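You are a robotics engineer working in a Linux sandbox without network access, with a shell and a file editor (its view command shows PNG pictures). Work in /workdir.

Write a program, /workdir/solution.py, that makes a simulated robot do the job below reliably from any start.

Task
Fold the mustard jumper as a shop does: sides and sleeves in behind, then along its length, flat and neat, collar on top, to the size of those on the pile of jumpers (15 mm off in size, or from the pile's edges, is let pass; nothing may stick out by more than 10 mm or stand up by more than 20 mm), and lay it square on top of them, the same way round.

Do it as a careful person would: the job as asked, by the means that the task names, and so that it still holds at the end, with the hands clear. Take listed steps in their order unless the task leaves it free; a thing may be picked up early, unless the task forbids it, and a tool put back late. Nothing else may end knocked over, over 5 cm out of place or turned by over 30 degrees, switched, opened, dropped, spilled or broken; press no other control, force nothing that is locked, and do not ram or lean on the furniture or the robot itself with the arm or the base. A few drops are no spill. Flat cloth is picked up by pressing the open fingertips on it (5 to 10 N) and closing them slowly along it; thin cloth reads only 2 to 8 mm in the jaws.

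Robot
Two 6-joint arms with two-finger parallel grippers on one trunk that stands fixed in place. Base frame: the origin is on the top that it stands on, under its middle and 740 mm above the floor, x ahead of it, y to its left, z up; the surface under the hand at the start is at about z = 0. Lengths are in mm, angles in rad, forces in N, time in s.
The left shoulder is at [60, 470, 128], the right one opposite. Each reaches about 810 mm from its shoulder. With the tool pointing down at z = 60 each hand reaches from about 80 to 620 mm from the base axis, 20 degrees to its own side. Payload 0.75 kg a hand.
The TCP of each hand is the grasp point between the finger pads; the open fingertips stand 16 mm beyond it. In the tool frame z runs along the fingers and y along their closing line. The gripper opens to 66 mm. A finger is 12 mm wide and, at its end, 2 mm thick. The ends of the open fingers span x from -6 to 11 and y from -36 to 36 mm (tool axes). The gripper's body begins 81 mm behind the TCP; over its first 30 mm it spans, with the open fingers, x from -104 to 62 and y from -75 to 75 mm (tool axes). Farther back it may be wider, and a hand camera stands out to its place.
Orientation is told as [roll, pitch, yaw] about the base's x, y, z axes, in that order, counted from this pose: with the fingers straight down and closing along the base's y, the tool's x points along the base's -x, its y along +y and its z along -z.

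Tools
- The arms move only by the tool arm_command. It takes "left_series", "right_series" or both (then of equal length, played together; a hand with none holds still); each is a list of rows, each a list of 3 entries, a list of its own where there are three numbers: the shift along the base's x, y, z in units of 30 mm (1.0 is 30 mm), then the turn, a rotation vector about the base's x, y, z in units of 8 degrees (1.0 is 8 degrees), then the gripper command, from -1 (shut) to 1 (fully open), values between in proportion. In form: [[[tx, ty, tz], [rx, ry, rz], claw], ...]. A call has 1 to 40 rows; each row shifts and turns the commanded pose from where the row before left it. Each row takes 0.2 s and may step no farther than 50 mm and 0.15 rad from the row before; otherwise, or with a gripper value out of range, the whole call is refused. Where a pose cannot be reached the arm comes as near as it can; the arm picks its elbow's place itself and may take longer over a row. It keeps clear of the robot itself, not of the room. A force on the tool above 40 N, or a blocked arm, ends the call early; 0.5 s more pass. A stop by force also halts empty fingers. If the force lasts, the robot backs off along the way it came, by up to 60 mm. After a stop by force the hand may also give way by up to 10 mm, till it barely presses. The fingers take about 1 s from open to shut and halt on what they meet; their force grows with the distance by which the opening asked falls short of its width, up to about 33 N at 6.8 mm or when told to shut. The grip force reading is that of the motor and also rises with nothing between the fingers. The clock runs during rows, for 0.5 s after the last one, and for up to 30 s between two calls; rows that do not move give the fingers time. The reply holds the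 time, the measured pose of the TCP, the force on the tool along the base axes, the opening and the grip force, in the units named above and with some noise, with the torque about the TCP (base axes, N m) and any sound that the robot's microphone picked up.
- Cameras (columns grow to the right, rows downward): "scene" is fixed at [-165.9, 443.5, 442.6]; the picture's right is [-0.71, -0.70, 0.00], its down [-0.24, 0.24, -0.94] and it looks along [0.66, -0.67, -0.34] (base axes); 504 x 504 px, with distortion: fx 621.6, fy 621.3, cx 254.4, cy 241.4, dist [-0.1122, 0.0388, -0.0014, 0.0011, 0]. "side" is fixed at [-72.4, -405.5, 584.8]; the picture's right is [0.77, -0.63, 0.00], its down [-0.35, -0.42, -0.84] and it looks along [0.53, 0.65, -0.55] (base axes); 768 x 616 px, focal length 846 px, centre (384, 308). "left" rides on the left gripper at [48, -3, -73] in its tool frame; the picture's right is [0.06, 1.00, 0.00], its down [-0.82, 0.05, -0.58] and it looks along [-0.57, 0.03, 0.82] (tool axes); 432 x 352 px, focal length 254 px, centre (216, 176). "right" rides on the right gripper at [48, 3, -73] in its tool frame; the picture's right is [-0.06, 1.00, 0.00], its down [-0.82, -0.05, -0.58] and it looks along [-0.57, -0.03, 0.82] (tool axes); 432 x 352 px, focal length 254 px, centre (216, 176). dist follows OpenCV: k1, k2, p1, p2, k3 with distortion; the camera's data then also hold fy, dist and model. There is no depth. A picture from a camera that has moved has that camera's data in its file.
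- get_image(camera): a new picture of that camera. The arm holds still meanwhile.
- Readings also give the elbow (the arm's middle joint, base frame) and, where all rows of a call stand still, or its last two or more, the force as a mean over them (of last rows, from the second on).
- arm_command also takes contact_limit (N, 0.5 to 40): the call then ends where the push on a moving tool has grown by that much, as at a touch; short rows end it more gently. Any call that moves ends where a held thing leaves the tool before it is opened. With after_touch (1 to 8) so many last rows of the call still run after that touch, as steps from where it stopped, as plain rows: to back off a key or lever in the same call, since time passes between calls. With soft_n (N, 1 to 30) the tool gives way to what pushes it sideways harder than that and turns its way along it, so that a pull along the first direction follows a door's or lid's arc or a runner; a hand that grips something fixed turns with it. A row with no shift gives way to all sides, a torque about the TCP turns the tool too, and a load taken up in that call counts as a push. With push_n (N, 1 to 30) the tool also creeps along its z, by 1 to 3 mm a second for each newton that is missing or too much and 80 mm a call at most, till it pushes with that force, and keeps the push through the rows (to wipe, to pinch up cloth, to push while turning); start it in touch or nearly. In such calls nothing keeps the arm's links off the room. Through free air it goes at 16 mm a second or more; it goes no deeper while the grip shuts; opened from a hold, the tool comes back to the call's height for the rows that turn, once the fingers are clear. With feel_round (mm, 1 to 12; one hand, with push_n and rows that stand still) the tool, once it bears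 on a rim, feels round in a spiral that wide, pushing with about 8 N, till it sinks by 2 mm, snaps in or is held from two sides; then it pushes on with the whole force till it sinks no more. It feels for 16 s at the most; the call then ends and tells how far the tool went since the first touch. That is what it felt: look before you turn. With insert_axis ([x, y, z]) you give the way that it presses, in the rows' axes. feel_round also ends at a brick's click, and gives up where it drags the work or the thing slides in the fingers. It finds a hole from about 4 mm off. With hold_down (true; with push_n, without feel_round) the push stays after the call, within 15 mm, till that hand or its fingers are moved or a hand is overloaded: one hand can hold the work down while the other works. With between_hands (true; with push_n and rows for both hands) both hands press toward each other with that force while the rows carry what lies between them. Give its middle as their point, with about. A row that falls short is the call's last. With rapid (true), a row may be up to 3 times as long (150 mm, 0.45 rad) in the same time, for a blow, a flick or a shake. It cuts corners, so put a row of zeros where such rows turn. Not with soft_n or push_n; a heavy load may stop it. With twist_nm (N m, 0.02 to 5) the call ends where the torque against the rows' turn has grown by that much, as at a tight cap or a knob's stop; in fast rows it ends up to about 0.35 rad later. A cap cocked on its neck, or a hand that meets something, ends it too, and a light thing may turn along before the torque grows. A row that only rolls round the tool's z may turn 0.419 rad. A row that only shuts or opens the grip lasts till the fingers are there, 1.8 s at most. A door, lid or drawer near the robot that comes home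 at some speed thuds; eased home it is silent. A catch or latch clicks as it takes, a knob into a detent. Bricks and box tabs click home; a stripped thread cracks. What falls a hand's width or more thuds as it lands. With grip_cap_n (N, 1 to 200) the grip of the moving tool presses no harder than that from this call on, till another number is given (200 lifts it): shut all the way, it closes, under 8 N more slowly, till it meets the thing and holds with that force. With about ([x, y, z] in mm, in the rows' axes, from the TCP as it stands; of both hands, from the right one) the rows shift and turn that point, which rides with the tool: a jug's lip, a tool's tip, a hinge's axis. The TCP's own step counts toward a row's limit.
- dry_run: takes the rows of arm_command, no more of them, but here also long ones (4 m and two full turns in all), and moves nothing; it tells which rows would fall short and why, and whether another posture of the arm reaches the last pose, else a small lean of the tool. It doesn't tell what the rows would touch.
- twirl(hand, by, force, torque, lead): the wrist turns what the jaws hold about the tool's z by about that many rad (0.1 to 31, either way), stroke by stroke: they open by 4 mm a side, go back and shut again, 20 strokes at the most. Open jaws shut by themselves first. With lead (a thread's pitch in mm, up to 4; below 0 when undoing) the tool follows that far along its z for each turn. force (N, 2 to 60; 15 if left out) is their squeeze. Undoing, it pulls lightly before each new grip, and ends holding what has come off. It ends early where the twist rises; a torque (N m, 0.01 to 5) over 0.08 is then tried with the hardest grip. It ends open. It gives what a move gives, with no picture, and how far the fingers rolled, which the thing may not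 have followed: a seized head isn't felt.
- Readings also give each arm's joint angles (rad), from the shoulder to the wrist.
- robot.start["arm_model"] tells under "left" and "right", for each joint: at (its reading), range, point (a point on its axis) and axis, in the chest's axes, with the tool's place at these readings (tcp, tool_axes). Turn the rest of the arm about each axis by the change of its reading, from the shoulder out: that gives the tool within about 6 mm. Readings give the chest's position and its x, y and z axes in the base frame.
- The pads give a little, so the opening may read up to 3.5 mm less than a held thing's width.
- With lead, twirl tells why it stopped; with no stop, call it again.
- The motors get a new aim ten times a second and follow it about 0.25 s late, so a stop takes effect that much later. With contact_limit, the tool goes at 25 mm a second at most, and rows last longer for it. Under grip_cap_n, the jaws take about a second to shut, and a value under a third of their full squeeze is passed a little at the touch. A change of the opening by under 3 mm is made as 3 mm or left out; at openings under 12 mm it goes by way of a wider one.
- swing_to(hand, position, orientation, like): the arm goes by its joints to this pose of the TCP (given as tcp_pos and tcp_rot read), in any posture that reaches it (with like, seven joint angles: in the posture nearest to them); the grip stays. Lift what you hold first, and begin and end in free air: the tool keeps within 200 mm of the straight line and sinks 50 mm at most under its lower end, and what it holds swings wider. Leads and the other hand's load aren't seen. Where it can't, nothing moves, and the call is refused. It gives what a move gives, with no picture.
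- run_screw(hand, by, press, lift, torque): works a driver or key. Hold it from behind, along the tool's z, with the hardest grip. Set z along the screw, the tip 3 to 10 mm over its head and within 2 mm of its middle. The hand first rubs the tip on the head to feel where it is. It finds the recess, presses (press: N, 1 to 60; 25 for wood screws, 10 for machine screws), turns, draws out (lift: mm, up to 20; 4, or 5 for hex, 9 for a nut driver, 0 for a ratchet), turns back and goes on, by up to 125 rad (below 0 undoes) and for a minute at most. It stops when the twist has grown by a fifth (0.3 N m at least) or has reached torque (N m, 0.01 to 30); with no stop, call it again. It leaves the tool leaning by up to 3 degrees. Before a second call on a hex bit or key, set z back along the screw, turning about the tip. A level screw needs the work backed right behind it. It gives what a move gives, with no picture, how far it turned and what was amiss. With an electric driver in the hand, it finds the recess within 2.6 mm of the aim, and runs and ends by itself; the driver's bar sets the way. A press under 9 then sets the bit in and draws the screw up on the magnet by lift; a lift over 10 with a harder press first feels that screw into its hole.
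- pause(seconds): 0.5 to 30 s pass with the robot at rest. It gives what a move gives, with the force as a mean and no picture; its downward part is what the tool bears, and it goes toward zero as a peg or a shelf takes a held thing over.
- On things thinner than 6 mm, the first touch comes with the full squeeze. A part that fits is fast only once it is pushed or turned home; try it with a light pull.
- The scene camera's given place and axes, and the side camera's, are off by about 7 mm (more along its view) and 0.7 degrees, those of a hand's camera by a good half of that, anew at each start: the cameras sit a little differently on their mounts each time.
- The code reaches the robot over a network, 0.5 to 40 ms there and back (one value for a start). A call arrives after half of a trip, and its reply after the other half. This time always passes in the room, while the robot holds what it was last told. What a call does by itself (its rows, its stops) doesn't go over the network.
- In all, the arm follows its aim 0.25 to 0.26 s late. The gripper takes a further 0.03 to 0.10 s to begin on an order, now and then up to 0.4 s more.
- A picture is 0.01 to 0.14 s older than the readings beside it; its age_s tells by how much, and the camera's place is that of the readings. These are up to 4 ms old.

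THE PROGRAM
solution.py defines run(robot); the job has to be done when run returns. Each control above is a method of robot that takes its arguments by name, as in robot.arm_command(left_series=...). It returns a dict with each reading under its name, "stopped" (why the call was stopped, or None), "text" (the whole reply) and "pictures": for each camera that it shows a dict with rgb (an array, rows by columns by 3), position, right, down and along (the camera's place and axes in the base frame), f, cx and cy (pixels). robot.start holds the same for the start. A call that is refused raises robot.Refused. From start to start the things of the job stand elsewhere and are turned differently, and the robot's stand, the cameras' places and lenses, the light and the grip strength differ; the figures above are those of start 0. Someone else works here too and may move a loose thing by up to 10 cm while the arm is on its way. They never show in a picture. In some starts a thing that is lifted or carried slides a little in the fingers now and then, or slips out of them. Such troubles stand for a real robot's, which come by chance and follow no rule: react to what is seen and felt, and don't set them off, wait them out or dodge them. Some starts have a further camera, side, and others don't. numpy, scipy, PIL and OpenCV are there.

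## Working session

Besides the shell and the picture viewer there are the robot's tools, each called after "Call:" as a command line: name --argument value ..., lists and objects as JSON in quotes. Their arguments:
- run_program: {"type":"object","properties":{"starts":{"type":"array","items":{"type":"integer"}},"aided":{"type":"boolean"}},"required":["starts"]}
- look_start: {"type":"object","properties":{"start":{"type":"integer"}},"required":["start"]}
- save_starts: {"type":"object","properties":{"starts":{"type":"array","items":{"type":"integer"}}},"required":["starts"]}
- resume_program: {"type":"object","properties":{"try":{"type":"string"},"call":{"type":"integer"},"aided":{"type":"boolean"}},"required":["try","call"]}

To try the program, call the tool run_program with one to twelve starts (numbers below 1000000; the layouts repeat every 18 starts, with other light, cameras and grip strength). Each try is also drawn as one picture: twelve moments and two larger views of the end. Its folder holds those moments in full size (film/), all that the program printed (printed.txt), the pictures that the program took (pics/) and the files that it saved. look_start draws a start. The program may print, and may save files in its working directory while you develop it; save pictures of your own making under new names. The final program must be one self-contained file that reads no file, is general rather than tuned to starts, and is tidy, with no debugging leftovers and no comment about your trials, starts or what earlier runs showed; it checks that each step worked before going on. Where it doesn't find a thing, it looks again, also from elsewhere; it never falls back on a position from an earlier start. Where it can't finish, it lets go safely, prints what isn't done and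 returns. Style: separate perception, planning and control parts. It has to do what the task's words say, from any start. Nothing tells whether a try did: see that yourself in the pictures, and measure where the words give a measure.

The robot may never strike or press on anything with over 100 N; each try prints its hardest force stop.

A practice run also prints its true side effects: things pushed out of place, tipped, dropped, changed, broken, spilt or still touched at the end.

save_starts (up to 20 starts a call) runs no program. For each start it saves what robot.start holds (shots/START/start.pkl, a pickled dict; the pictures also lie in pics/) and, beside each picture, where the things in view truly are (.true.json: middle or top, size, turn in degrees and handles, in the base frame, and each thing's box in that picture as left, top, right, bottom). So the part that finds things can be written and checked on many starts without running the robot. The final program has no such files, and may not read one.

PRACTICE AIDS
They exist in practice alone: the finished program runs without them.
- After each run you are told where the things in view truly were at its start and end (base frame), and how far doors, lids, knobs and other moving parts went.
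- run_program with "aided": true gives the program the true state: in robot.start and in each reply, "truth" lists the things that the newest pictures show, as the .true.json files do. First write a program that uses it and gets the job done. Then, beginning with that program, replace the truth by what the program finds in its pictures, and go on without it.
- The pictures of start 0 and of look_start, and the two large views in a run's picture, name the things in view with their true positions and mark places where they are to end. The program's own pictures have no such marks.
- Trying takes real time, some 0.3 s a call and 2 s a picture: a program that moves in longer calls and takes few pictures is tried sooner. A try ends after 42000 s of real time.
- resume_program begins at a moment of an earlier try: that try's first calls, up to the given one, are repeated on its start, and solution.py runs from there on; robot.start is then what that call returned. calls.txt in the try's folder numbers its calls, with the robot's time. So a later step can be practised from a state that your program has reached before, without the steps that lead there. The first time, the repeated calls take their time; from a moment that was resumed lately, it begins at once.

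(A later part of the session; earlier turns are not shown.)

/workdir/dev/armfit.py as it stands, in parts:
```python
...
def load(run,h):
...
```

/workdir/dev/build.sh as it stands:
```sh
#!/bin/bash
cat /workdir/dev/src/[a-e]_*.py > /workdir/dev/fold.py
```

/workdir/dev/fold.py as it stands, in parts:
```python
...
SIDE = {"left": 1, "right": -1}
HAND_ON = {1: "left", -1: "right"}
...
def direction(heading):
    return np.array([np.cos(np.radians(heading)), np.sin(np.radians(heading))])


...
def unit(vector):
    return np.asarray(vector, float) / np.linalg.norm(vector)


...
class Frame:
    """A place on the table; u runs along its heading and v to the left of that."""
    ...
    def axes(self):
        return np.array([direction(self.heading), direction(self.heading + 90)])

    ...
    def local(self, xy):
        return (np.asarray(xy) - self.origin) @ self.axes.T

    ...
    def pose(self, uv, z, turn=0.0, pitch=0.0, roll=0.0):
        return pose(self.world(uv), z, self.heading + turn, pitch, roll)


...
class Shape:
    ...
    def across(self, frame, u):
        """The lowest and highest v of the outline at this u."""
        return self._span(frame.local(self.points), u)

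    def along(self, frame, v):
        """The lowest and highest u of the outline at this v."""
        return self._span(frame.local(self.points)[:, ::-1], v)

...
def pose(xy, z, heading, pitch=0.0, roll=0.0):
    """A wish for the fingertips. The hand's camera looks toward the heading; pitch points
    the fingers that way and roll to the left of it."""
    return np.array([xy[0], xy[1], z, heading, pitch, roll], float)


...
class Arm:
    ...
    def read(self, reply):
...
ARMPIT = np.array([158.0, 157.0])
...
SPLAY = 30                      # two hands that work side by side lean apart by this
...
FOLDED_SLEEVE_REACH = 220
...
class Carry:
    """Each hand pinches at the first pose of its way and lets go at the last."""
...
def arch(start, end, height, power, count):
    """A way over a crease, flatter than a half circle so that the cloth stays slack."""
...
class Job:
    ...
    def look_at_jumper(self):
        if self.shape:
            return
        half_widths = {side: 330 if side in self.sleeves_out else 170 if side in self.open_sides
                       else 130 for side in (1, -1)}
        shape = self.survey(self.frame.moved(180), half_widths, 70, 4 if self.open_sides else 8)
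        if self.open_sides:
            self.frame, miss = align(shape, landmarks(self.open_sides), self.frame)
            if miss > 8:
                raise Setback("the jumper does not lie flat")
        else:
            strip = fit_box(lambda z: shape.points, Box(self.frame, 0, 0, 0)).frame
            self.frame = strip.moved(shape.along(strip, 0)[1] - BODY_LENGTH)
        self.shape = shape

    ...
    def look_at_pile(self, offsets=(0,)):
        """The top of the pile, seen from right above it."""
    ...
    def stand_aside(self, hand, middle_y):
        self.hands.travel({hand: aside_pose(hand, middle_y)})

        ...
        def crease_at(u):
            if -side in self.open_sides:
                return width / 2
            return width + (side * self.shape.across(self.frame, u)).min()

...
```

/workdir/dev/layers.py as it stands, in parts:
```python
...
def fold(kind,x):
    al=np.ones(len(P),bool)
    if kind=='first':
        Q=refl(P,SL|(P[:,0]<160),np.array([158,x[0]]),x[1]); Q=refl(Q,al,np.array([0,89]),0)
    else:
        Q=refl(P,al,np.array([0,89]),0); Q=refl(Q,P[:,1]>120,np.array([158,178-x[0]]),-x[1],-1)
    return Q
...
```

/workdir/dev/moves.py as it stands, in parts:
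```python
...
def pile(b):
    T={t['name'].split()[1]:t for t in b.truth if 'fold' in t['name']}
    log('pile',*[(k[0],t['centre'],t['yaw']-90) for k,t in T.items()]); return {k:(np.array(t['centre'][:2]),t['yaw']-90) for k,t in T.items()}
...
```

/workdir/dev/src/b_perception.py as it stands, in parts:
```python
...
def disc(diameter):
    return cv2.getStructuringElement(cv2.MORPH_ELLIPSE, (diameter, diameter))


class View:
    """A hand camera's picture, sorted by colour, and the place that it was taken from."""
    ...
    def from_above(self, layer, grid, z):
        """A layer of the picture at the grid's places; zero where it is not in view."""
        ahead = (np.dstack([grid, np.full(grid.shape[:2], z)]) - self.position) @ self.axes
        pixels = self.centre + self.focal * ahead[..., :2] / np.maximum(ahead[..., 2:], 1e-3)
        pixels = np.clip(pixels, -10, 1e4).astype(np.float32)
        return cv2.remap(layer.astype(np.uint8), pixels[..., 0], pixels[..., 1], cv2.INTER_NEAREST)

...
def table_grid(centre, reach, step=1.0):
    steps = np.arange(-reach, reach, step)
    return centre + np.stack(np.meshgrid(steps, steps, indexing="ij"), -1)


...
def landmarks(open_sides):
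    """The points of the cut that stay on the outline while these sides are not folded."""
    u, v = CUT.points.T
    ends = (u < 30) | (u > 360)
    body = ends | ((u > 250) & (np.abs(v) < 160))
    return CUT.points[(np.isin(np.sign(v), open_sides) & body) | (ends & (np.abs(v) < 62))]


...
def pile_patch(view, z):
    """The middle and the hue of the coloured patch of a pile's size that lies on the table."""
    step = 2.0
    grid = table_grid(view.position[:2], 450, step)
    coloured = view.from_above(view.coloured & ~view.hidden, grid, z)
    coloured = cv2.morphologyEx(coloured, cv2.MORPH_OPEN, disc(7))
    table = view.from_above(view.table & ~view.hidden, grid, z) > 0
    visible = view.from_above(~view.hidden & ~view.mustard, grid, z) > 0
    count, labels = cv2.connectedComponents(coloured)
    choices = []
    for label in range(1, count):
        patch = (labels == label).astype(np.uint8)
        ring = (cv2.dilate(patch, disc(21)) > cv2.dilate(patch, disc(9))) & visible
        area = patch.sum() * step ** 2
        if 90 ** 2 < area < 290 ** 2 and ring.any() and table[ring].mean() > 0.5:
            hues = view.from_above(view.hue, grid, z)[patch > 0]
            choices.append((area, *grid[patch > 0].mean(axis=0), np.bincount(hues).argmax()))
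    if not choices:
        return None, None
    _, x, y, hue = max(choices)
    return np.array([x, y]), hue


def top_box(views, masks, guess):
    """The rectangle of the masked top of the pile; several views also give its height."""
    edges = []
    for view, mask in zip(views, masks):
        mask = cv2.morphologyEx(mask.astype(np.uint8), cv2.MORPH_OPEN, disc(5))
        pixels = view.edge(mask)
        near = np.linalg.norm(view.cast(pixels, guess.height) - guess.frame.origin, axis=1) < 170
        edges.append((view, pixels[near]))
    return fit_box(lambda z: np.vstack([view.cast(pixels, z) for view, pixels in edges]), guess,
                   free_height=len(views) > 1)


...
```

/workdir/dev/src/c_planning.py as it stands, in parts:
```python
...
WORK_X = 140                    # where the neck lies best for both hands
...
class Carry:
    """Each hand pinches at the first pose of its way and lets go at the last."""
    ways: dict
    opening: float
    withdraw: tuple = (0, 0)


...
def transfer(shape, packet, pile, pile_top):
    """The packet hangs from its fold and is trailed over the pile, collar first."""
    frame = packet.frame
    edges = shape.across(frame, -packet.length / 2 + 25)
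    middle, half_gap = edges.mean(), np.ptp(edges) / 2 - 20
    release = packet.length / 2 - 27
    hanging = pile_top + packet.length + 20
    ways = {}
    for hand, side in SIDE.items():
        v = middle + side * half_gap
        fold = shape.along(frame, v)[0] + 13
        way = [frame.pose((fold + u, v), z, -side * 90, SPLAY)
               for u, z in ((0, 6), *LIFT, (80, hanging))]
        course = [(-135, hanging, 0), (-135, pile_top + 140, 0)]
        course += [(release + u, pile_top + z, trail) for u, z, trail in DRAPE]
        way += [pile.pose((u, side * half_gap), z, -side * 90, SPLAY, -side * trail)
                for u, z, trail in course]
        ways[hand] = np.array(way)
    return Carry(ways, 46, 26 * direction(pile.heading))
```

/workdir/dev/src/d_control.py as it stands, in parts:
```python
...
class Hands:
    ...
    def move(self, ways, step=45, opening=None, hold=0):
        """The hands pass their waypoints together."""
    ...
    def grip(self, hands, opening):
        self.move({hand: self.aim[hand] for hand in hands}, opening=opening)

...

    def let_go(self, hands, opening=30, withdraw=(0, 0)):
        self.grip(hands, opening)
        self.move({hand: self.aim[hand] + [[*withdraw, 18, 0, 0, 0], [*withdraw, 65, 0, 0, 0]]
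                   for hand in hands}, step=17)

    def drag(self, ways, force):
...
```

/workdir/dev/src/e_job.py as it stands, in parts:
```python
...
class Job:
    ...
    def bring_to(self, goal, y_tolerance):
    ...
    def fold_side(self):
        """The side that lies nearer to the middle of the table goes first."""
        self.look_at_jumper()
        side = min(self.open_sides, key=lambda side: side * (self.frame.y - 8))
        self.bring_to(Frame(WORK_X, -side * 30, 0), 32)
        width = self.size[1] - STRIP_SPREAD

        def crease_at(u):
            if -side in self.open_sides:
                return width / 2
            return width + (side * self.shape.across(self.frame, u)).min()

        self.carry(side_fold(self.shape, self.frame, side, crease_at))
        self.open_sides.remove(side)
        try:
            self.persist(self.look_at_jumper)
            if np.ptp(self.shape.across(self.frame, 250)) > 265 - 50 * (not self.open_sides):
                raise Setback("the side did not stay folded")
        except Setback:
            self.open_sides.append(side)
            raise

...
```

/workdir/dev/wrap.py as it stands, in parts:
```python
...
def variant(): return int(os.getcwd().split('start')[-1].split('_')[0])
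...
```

View /tmp/s.png

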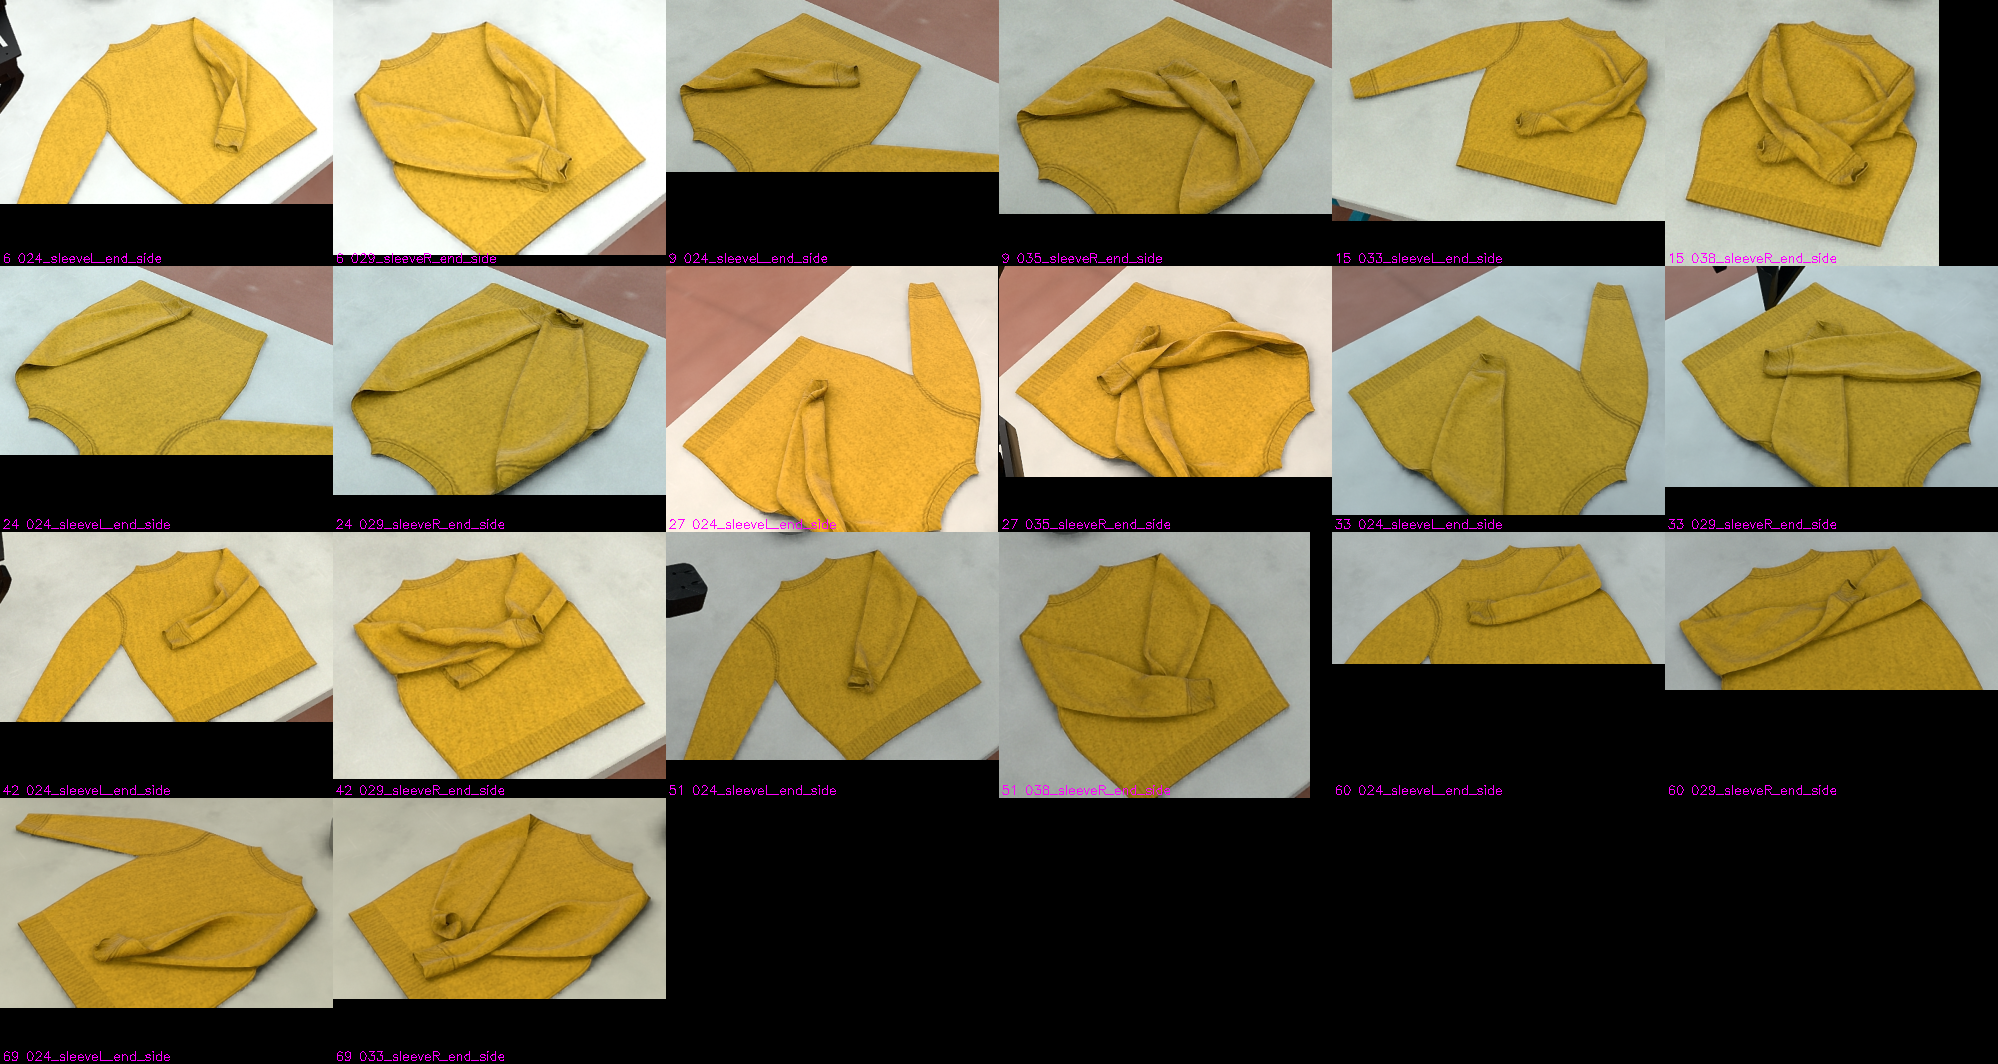

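```bash
cd /workdir/dev; grep -A14 "== pile" ../runs/022_start45/log.txt ../runs/022_start63/log.txt | cut -c9-200; grep -H "align" ../runs/022_start{9,33,51,24}/log.txt | cut -c9-120; A=1 python3 sheet.py 022_start24,022_start33,022_start51,022_start6 'sleeveR_map@-1' 4 1600; cp /tmp/s.png /tmp/s1.png;  A=.82 FULL=1 python3 sheet.py 022_start45,022_start63 'pile_left@0,pile_left@1,pile_left@2,pile_left@3' 4 1600; python3 -c "
import cv2,numpy as np
cv2.imwrite('/tmp/s.png',np.vstack([cv2.imread('/tmp/s1.png'),cv2.imread('/tmp/s.png')]))"
```

```text
022_start45/log.txt:== pile call 21 t 20 real 49
022_start45/log.txt-  top (584,591,-42.5) 265x54 h60 
022_start45/log.txt-  top (621,605,1.3) 132x327 h43 
022_start45/log.txt-  top (588,608,5.7) 1x294 h349 
022_start45/log.txt-  top (552,607,0.6) 7x329 h57 
022_start45/log.txt-  SETBACK the top of the pile is not in view
022_start45/log.txt-  top (581,592,-48.3) 256x49 h60 
022_start45/log.txt-  top (620,605,-89.3) 381x145 h-6 
022_start45/log.txt-  top (588,606,-88.2) 302x2 h343 
022_start45/log.txt-  top (565,606,-89.2) 319x1 h272 
022_start45/log.txt-  SETBACK the top of the pile is not in view
022_start45/log.txt-  top (586,595,-41.0) 258x56 h60 
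022_start45/log.txt-  top (661,706,-30.7) 7x314 h362 
022_start45/log.txt-  top (636,702,1.4) 3x103 h333 
022_start45/log.txt-  top (593,713,6.7) 1x305 h335 

022_start63/log.txt:== pile call 21 t 19 real 50
022_start63/log.txt-  top (566,281,-0.1) 79x259 h60 
022_start63/log.txt-  top (548,172,-5.6) 1x320 h373 
022_start63/log.txt-  top (538,172,-13.0) 1x321 h363 
022_start63/log.txt-  top (524,170,-16.4) 1x314 h358 
022_start63/log.txt-  SETBACK the top of the pile is not in view
022_start63/log.txt-  top (561,280,-0.4) 67x230 h60 
022_start63/log.txt-  top (553,282,-6.8) 1x93 h373 
022_start63/log.txt-  top (544,285,-6.9) 2x325 h370 
022_start63/log.txt-  top (543,285,-7.3) 3x102 h358 
022_start63/log.txt-  SETBACK the top of the pile is not in view
022_start63/log.txt-  top (557,292,-0.0) 61x247 h60 
022_start63/log.txt-  top (647,394,-6.6) 164x319 h375 
022_start63/log.txt-  top (661,354,88.5) 79x304 h342 
022_start63/log.txt-  top (601,210,86.6) 315x0 h353 
022_start9/log.txt:  align (132,-9,-0.8) miss 5.8 
022_start9/log.txt:  align (129,-2,0.2) miss 2.0 
022_start9/log.txt:  align (131,4,0.5) miss 3.4 
022_start9/log.txt:  align (130,-11,1.2) miss 9.6 
022_start9/log.txt:  align (130,-8,1.4) miss 8.1 
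022_start9/log.txt:  align (130,-0,1.5) miss 7.9 
022_start33/log.txt:  align (118,-112,5.0) miss 18.6 
022_start33/log.txt:  align (137,-54,1.3) miss 1.0 
022_start33/log.txt:  align (136,-51,0.6) miss 4.9 
022_start33/log.txt:  align (136,-51,0.7) miss 7.3 
022_start51/log.txt:  align (116,-100,4.2) miss 17.5 
022_start51/log.txt:  align (137,-53,1.0) miss 1.7 
022_start51/log.txt:  align (144,-41,-2.2) miss 4.6 
022_start51/log.txt:  align (148,-56,2.6) miss 8.8 
022_start51/log.txt:  align (134,-38,-0.5) miss 8.1 
022_start51/log.txt:  align (133,-48,-0.6) miss 10.2 
022_start51/log.txt:  align (133,-48,-0.6) miss 9.9 
022_start24/log.txt:  align (184,-68,-0.1) miss 8.6 
022_start24/log.txt:  align (177,-41,1.1) miss 1.1 
022_start24/log.txt:  align (177,-37,0.3) miss 3.3 
022_start24/log.txt:  align (186,-49,2.4) miss 2.3 
```

View /tmp/s.png

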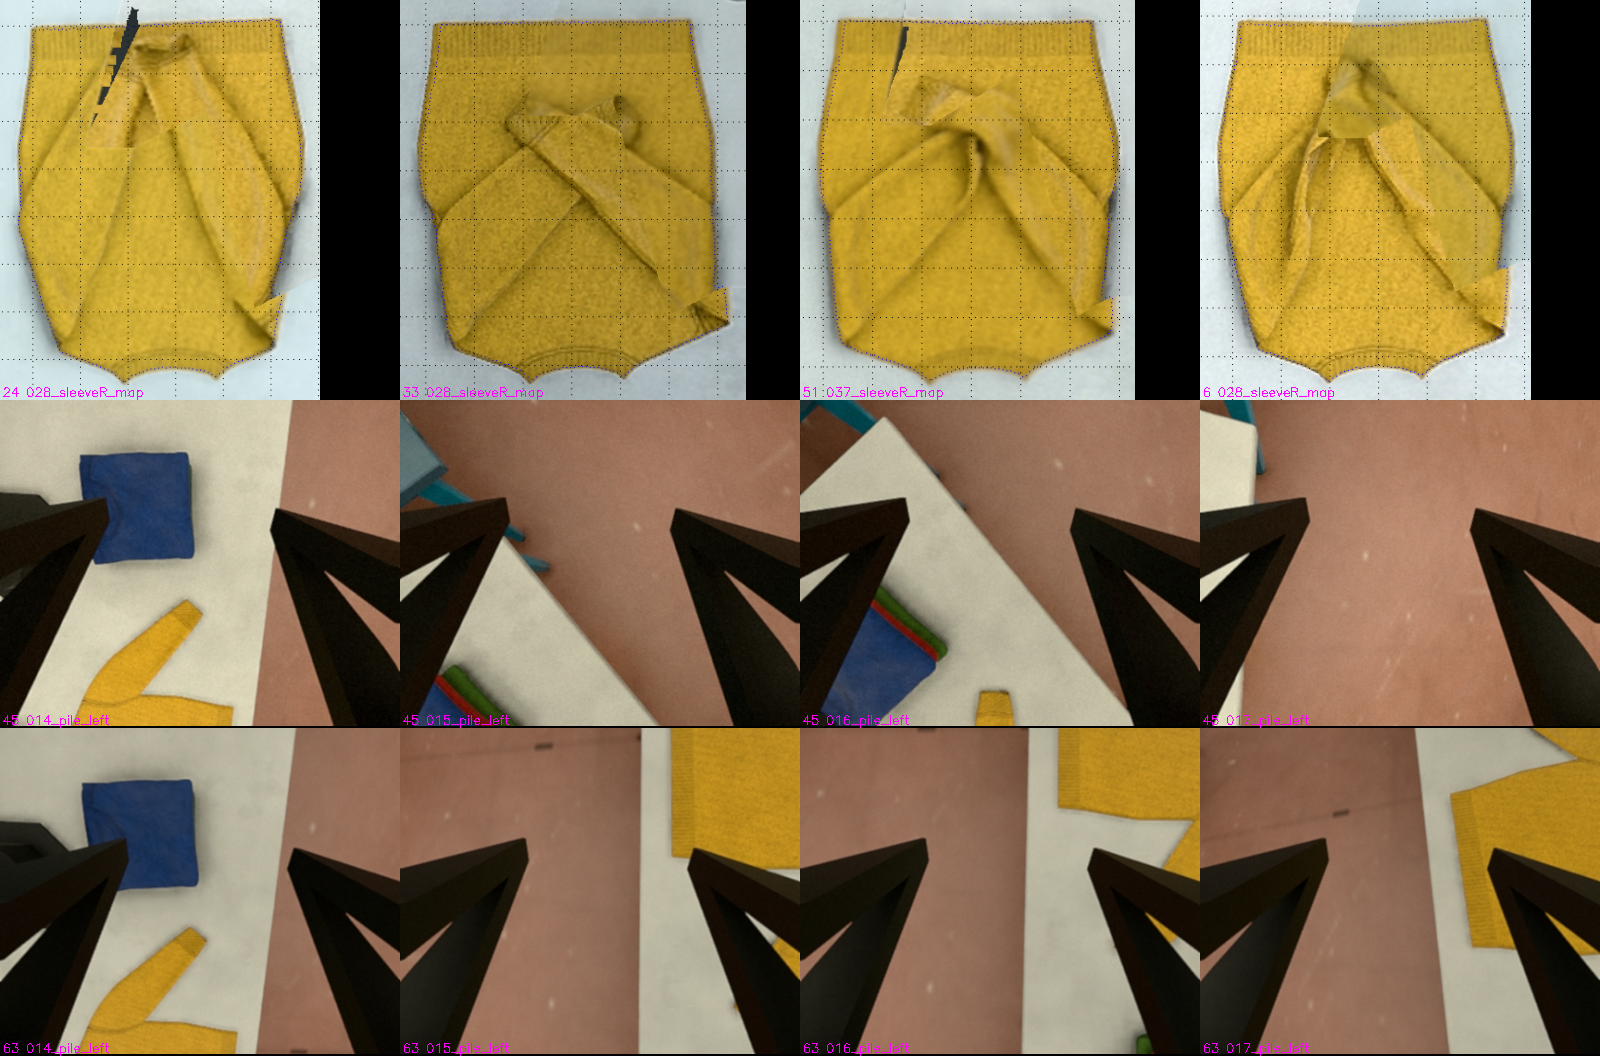

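```bash
cd /workdir/dev; python3 - <<'E'
p='src/b_perception.py'; s=open(p).read()
a=s.index('    visible = view.from_above(~view.hidden & ~view.mustard'); b=s.index('def top_box')
s=s[:a]+'''    count, labels = cv2.connectedComponents(coloured)
    choices = []
    for label in range(1, count):
        patch = (labels == label).astype(np.uint8)
        ring = cv2.dilate(patch, disc(21)) > cv2.dilate(patch, disc(9))
        if 110 ** 2 < patch.sum() * step ** 2 < 290 ** 2 and table[ring].mean() > 0.55:
            hue = np.bincount(view.from_above(view.hue, grid, z)[patch > 0]).argmax()
            choices.append((table[ring].mean(), *grid[patch > 0].mean(axis=0), hue))
    if not choices:
        return None, None
    _, x, y, hue = max(choices)
    return np.array([x, y]), hue


'''+s[b:]
s=s.replace('''    ends = (u < 30) | (u > 360)
''','''    ends = (u < 20) | (u > 360)
''')
open(p,'w').write(s)
E
./build.sh; cat > piletest.py <<'E'
import pickle,glob,numpy as np,sys,cv2
import fold as F
for run in sorted(glob.glob('../runs/02[1-9]_start*')):
    f=sorted(glob.glob(run+'/*_pile_left.pkl'))
    if not f: continue
    d=pickle.load(open(f[0],'rb')); v=F.View(d['raw'],pickle.loads(d['arm']))
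    step=2;z=60; grid=F.table_grid(v.position[:2],450,step); col=cv2.morphologyEx(v.from_above(v.coloured&~v.hidden,grid,z),cv2.MORPH_OPEN,F.disc(7)); table=v.from_above(v.table&~v.hidden,grid,z)>0
    n,l=cv2.connectedComponents(col); o=[]
    for i in range(1,n):
        p=np.uint8(l==i); ring=cv2.dilate(p,F.disc(21))>cv2.dilate(p,F.disc(9))
        if p.sum()>1500: o.append((int(p.sum()**.5*2),round(float(table[ring].mean()),2)))
    hsv=cv2.cvtColor(d['raw']['rgb'],cv2.COLOR_RGB2HSV); t=hsv[(hsv[...,1]<60)&(hsv[...,2]>100)]; m=hsv[(hsv[...,1]>120)&(hsv[...,0]>14)&(hsv[...,0]<34)&(hsv[...,2]>90)]
    c,h=F.pile_patch(v,60); print(run[8:],None if c is None else c.round(),h,o,'table',np.median(t,0),'must',np.median(m,0))
E
python3 piletest.py; python3 layers.py
```

```text
021_start19 [385. 540.] 109 [(170, 1.0)] table [ 54.   8. 180.] must [ 22. 201. 171.]
021_start23 [417. 422.] 110 [(96, 0.42), (175, 0.98), (138, 0.25)] table [ 16.  40. 214.] must [ 19. 206. 214.]
021_start25 [440. 566.] 109 [(166, 0.9)] table [ 74.  18. 212.] must [ 23. 193. 204.]
021_start26 [327. 525.] 110 [(169, 0.84)] table [ 64.   9. 203.] must [ 22. 193. 191.]
021_start27 [299. 563.] 110 [(157, 0.81)] table [ 51.   9. 208.] must [ 21. 180. 208.]
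021_start30 [303. 608.] 109 [(166, 0.87)] table [ 69.   9. 200.] must [ 22. 197. 194.]
021_start32 [389. 416.] 110 [(173, 0.98)] table [ 66.   6. 162.] must [ 22. 198. 153.]
021_start34 [450. 599.] 109 [(172, 0.86)] table [ 78.  15. 181.] must [ 23. 189. 172.]
022_start15 [372. 555.] 109 [(168, 0.93)] table [ 83.  13. 209.] must [ 22. 192. 201.]
022_start24 [326. 473.] 109 [(168, 0.86)] table [ 94.  26. 218.] must [ 23. 176. 205.]
022_start27 [300. 562.] 110 [(157, 0.81)] table [ 50.   9. 208.] must [ 21. 181. 208.]
022_start33 [371. 555.] 109 [(170, 0.95)] table [ 96.  22. 191.] must [ 23. 188. 178.]
022_start42 [330. 474.] 110 [(165, 0.85)] table [ 30.  12. 188.] must [ 21. 202. 191.]
022_start45 [300. 558.] 109 [(158, 0.8), (157, 0.37), (171, 0.18)] table [ 25.  40. 207.] must [ 21. 211. 214.]
022_start51 [371. 555.] 109 [(168, 0.92)] table [ 82.  14. 208.] must [ 22. 191. 196.]
022_start6 [333. 472.] 110 [(162, 0.82)] table [ 95.  14. 223.] must [ 22. 180. 208.]
022_start60 [332. 473.] 109 [(165, 0.83)] table [ 73.  11. 169.] must [ 22. 199. 170.]
022_start63 [303. 565.] 109 [(152, 0.8), (175, 0.31), (158, 0.04)] table [ 25.  35. 184.] must [ 21. 208. 193.]
022_start69 [375. 556.] 109 [(167, 0.93), (82, 0.2)] table [ 33.  17. 160.] must [ 22. 211. 162.]
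022_start9 [303. 563.] 109 [(155, 0.8)] table [ 74.  13. 227.] must [ 22. 182. 222.]
first [155. -33. 190.  19.] 43.145517038178454
first [155. -33. 190.  19.] 12.0 0.0104
first [153   0 153   0] 15.2 0.0104
first [155  10 155  10] 16.0 0.0104
first [235   0 235   0] 16.6 0.0104
first [155 -19 155 -19] 14.0 0.0104
after [240. -34. 214.  28.] 44.25208887920442
after [240. -34. 214.  28.] 14.5 0.0099
after [245   0 245   0] 15.9 0.0104
after [230  15 230  15] 15.6 0.0104
after [205  18 205  18] 16.3 0.0104
```

View /tmp/s.png

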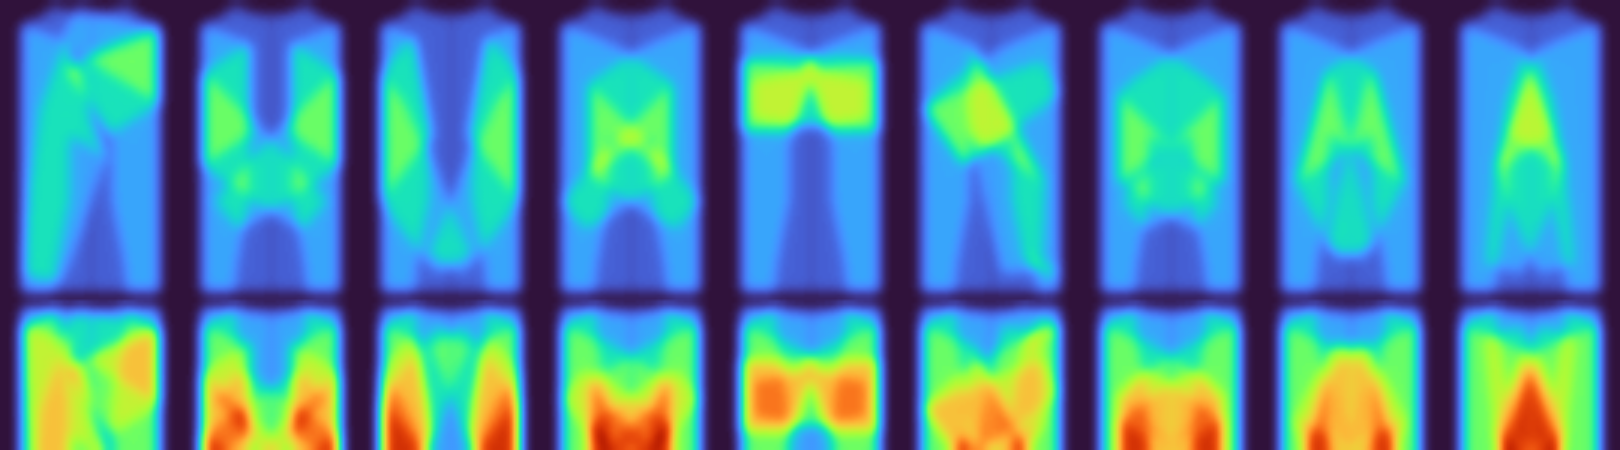

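```bash
cd /workdir/dev; cat > exp.py <<'E'
"""Variants of the planning functions for experiments."""
import numpy as np, fold as F
from fold import *
V=dict(c=0,slack=14,power=1.7,h=.3,flip=35,apex=0,inset=7,open=30,z=10,wd=20,
  us=20,uw=320,ss=34,sh=28,sflip=35,shh=.4,sz=14,swd=14,sin=9,sturn=0,sopen=30,
  ls=42,lflip=25,lh=.44,lz=28,lwd=14,lpow=1.5,lin=16)
def late(n): return np.clip(2*np.linspace(0,1,n)-.8,0,1)
def sleeve_fold(shape, frame, side):
    v=dict(V); v.update(V.get('L' if side>0 else 'R',{}))
    points = frame.local(shape.points) * [1, side]
    points = points[points[:, 1] > FOLDED_SLEEVE_REACH - 10]
    root = ARMPIT + [-48, 18]
    lengths = np.linalg.norm(points - root, axis=1)
    cuff = points[lengths > lengths.max() - 8].mean(axis=0)
    pick = cuff - v['inset'] * unit(cuff - root)
    normal = direction(v['c'] + 90)
    full = 2 * (pick - ARMPIT) @ normal
    span = full - v['slack']
    place = pick - span * normal
    way = arch(frame.pose(pick * [1, side], 4, -side * 40),
               frame.pose(place * [1, side], v['z'], side * (40 + 2 * v['c']),0,side*v['flip']),
               v['h']*full - 14, v['power'], 14)
    s=np.linspace(0,1,15)
    way[:,:2]+=np.outer(np.sin(np.pi*s)**1.5*v['apex'],frame.axes[0])
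    way[:,5]=side*v['flip']*late(15)
    return Carry({HAND_ON[side]: way}, v['open'], v['wd']*direction(frame.heading+side*(2*v['c']-50)))
def side_fold(shape, frame, side, crease_at):
    points = frame.local(shape.points) * [1, side]
    corner = points[np.argmax(points @ direction(135))]
    ways = {}
    for hand, u, turn, slack in ((HAND_ON[-side], corner[0]+V['us'], V['sturn'], V['ss']), (HAND_ON[side], V['uw'], 0, V['sh'])):
        v=(side * shape.across(frame, u)).max() - V['sin']
        span = max(2 * (v - crease_at(u)) - slack,40)
        ways[hand] = arch(frame.pose((u, side * v), 4, side * turn), frame.pose((u, side * (v - span)), V['sz'], side * turn), V['shh'] * span, 1.6, 10)
        ways[hand][:,5]=side*V['sflip']*late(11)
    return Carry(ways, V['sopen'], -side*V['swd']*frame.axes[1])
def length_fold(shape, frame, length):
    top = frame.local(shape.points)[:, 0].min()
    edges = shape.across(frame, 340)
    ways = {}
    for hand, side in SIDE.items():
        v = side * ((side * edges).max() - V['lin'])
        hem = shape.along(frame, v)[1] - 9
        span = 2 * (hem - top - length) - V['ls']
        ways[hand] = arch(frame.pose((hem, v), 4, -side * 90, SPLAY), frame.pose((hem - span, v), V['lz'], -side * 90, SPLAY), V['lh'] * span, V['lpow'], 16)
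        ways[hand][:,5]=side*V['lflip']*late(17)
    return Carry(ways, 32, -V['lwd']*frame.axes[0])
def install(**k):
    V.update(k); F.sleeve_fold=sleeve_fold; F.side_fold=side_fold; F.length_fold=length_fold
E
sed -i 's/if miss > 8:/if miss > 12:/' src/e_job.py; ./build.sh; tail -12 mock.py
```

```text
        cloth=cv2.remap(M,X[...,1],X[...,0],0)>0; im[cloth]=(200,160,40)
        im[F.Box(s.pile,175,168,0).distance(at(64))<0]=(40,70,125)
        im[np.abs(np.linalg.norm(s.pile.local(at(74))-[-50,0],axis=-1)-25)<3]=(30,50,90)
        if s.z>50: im[cloth]=(200,160,40)
        cv2.fillPoly(im,[np.array([(126,126),(0,157),(0,351),(45,351),(128,151)]),np.array([(296,137),(292,162),(350,351),(431,351),(431,187)])],(8,8,8))
        return dict(pictures={camera:dict(rgb=im,position=c,right=A[:,0],down=A[:,1],along=A[:,2],f=254.,cx=216.,cy=176.)})
if __name__=='__main__':
    for n in map(int,sys.argv[1:]):
        os.makedirs(f'/tmp/mock/start{n}',exist_ok=True); os.chdir(f'/tmp/mock/start{n}'); open('log.txt','w'); m=Mock(n); J=wrap.run(m,snaps=bool(os.environ.get('SNAP')))
        L=open('log.txt').read()
        print(n,LAY[n]['neck'],wrap.fr(m.home),'->',wrap.fr(m.pile),L.strip().split('\n')[-1],'calls',wrap.S['calls'],'drags',L.count('g66.0 |')//2,'reseen',len([l for l in L.split('\n') if 'seen 0' in l and float(l.split()[1])<=.9]),*{l.strip() for l in L.split('\n') if 'SETBACK' in l and 'outline is not' not in l or 'Error' in l})
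        for k,v in m.worst.items(): print('    ',*k,*v)
```

```bash
cd /workdir/dev; sed -i "s/^if __name__=='__main__':$/if __name__=='__main__':\n    if os.environ.get('EXP'): import exp; exp.install(**eval(f\"dict({os.environ['EXP']})\"))/" mock.py; export OMP_NUM_THREADS=1; (EXP="c=0" python3 mock.py 9 6 &  EXP="c=13" python3 mock.py 15 12; wait) 2>&1 | cut -c1-220
```

```text
9 [134.0, 0.0] (299,556,7.0) -> (297,559,6.4) END [] t 257 real 20 calls 207 drags 2 reseen 0
     side1 clash 34 [455.  53. 131.] [194.  37. 131.]
     side1 tilt 0 left [455.  60.  24.]
     side2 clash 36 [192. -33. 131.] [453. -46. 132.]
     return pile 3 left [344.  60.  16.]
6 [184.0, -50.0] (336,478,21.0) -> (336,478,20.4) END [] t 280 real 21 calls 230 drags 4 reseen 0
     side1 clash 48 [460.  24. 105.] [203.   7. 105.]
     side1 tilt 4 left [460.  31.  23.]
     side2 clash 46 [197.  -7.  79.] [460. -17.  80.]
     side2 tilt 4 right [460. -24.  24.]
     length pole 5 right [152. -43. 144.]
15 [137.0, -60.0] (400,560,-10.0) -> (398,562,-10.9) END [] t 275 real 21 calls 220 drags 3 reseen 0
     side1 clash 51 [456.  -1. 105.] [197. -21. 105.]
     side1 tilt 6 left [456.   6.  23.]
     side2 clash 44 [197.  -5.  64.] [460. -17.  65.]
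     side2 tilt 4 right [460. -24.  24.]
     length pole 2 right [154. -46.  60.]
12 [84.0, 50.0] (301,605,20.0) -> (301,605,19.4) END [] t 288 real 21 calls 237 drags 4 reseen 1
     cal pole 2 right [ 130. -100.  185.]
     sleeveR tilt 0 right [437.  25.  30.]
     side1 clash 44 [200.  -8.  80.] [460. -23.  81.]
     side1 tilt 4 right [460. -30.  25.]
     side2 clash 45 [459.  17.  80.] [201.   8.  80.]
     side2 tilt 4 left [459.  24.  24.]
```

```bash
cd /workdir/dev; python3 - <<'E'
p='src/d_control.py'; s=open(p).read()
s=s.replace('''    def let_go(self, hands, opening=30, withdraw=(0, 0)):
        self.grip(hands, opening)
        self.move({hand: self.aim[hand] + [[*withdraw, 18, 0, 0, 0], [*withdraw, 65, 0, 0, 0]]
                   for hand in hands}, step=17)
''','''    def let_go(self, hands, opening=30, withdraw=(0, 0, 18)):
        self.grip(hands, opening)
        away = np.array([[*withdraw, 0, 0, 0], [*withdraw[:2], 65, 0, 0, 0]])
        self.move({hand: self.aim[hand] + away for hand in hands}, step=17)
''')
open(p,'w').write(s)
p='src/c_planning.py'; s=open(p).read()
s=s.replace("withdraw: tuple = (0, 0)","withdraw: tuple = (0, 0, 18)").replace("return Carry(ways, 46, 26 * direction(pile.heading))","return Carry(ways, 46, (*26 * direction(pile.heading), 18))")
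open(p,'w').write(s)
p='src/e_job.py'; s=open(p).read()
s=s.replace("self.bring_to(Frame(WORK_X, -side * 30, 0), 32)","self.bring_to(Frame(WORK_X, -side * 35, 0), 28)")
open(p,'w').write(s)
p='exp.py'; s=open(p).read()
s=s.replace("v['wd']*direction(frame.heading+side*(2*v['c']-50)))","(*v['wd']*direction(frame.heading+side*(2*v['c']-50)),12))")
s=s.replace("-V['lwd']*frame.axes[0])","(*-V['lwd']*frame.axes[0],10))")
a=s.index("    for hand, u, turn, slack in"); b=s.index("def length_fold")
s=s[:a]+'''    for hand, u, turn, slack, z, flip in ((HAND_ON[-side], corner[0]+V['us'], V['sturn'], V['ss'], V['sz'], V['sflip']), (HAND_ON[side], V['uw'], 0, V['sh'], V['wz'], V['wflip'])):
        v=(side * shape.across(frame, u)).max() - V['sin']
        span = max(2 * (v - crease_at(u)) - slack,40)
        ways[hand] = arch(frame.pose((u, side * v), 4, side * turn), frame.pose((u, side * (v - span)), z, -side * turn), V['shh'] * span, 1.6, 10)
        ways[hand][:,5]=side*flip*late(11)
    return Carry(ways, V['sopen'], (*-side*V['swd']*frame.axes[1],6))
'''+s[b:]
s=s.replace("us=20,uw=320,ss=34,sh=28,sflip=35,shh=.4,sz=14,swd=14,sin=9,sturn=0,sopen=30,","us=20,uw=328,ss=38,sh=28,sflip=30,wflip=8,shh=.4,sz=22,wz=12,swd=26,sin=8,sturn=30,sopen=26,").replace("lflip=25","lflip=15")
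open(p,'w').write(s)
E
./build.sh; export OMP_NUM_THREADS=1; (EXP="c=0" python3 mock.py 9 6 &  EXP="c=13,sturn=0" python3 mock.py 15 12; wait) 2>&1 | cut -c1-220
```

```text
15 [137.0, -60.0] (400,560,-10.0) -> (399,562,-10.9) END [] t 274 real 21 calls 220 drags 3 reseen 0
12 [84.0, 50.0] (301,605,20.0) -> (301,605,19.3) END [] t 286 real 20 calls 237 drags 4 reseen 1
     cal pole 2 right [ 130. -100.  185.]
9 [134.0, 0.0] (299,556,7.0) -> (297,559,7.4) END [] t 284 real 22 calls 233 drags 4 reseen 0
     return pile 4 left [342.  62.  16.]
6 [184.0, -50.0] (336,478,21.0) -> (336,478,21.0) END [] t 281 real 21 calls 230 drags 4 reseen 0
```

```bash
cd /workdir/dev; cat >> exp.py <<'E'
def only_look(self):
    self.stand_aside("right", 100); self.pile = replace(self.pile, height=self.pile_top + 15); self.look_at_pile((-100, 25))
E
cat > ../solution.py <<'E'
import sys; sys.path.insert(0,'/workdir/dev')
import wrap, exp, fold
VAR={9:dict(c=0),27:dict(c=-19),45:dict(c=13),63:dict(c=-8),6:dict(c=7),24:dict(c=0,sturn=0),42:dict(c=-19,h=.22,sturn=45,us=8),60:dict(c=13,lh=.3),
 15:dict(c=0,h=.22,power=2,lh=.3),33:dict(c=-8,lh=.3,shh=.55),51:dict(c=7,shh=.55,sopen=32,sin=10),69:dict(c=-19,lh=.3,shh=.3)}
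def run(robot):
    exp.install(**VAR[wrap.variant()]); fold.Job.square_on_pile=exp.only_look; wrap.run(robot,until='return')
E
```

```text
(no output)
```

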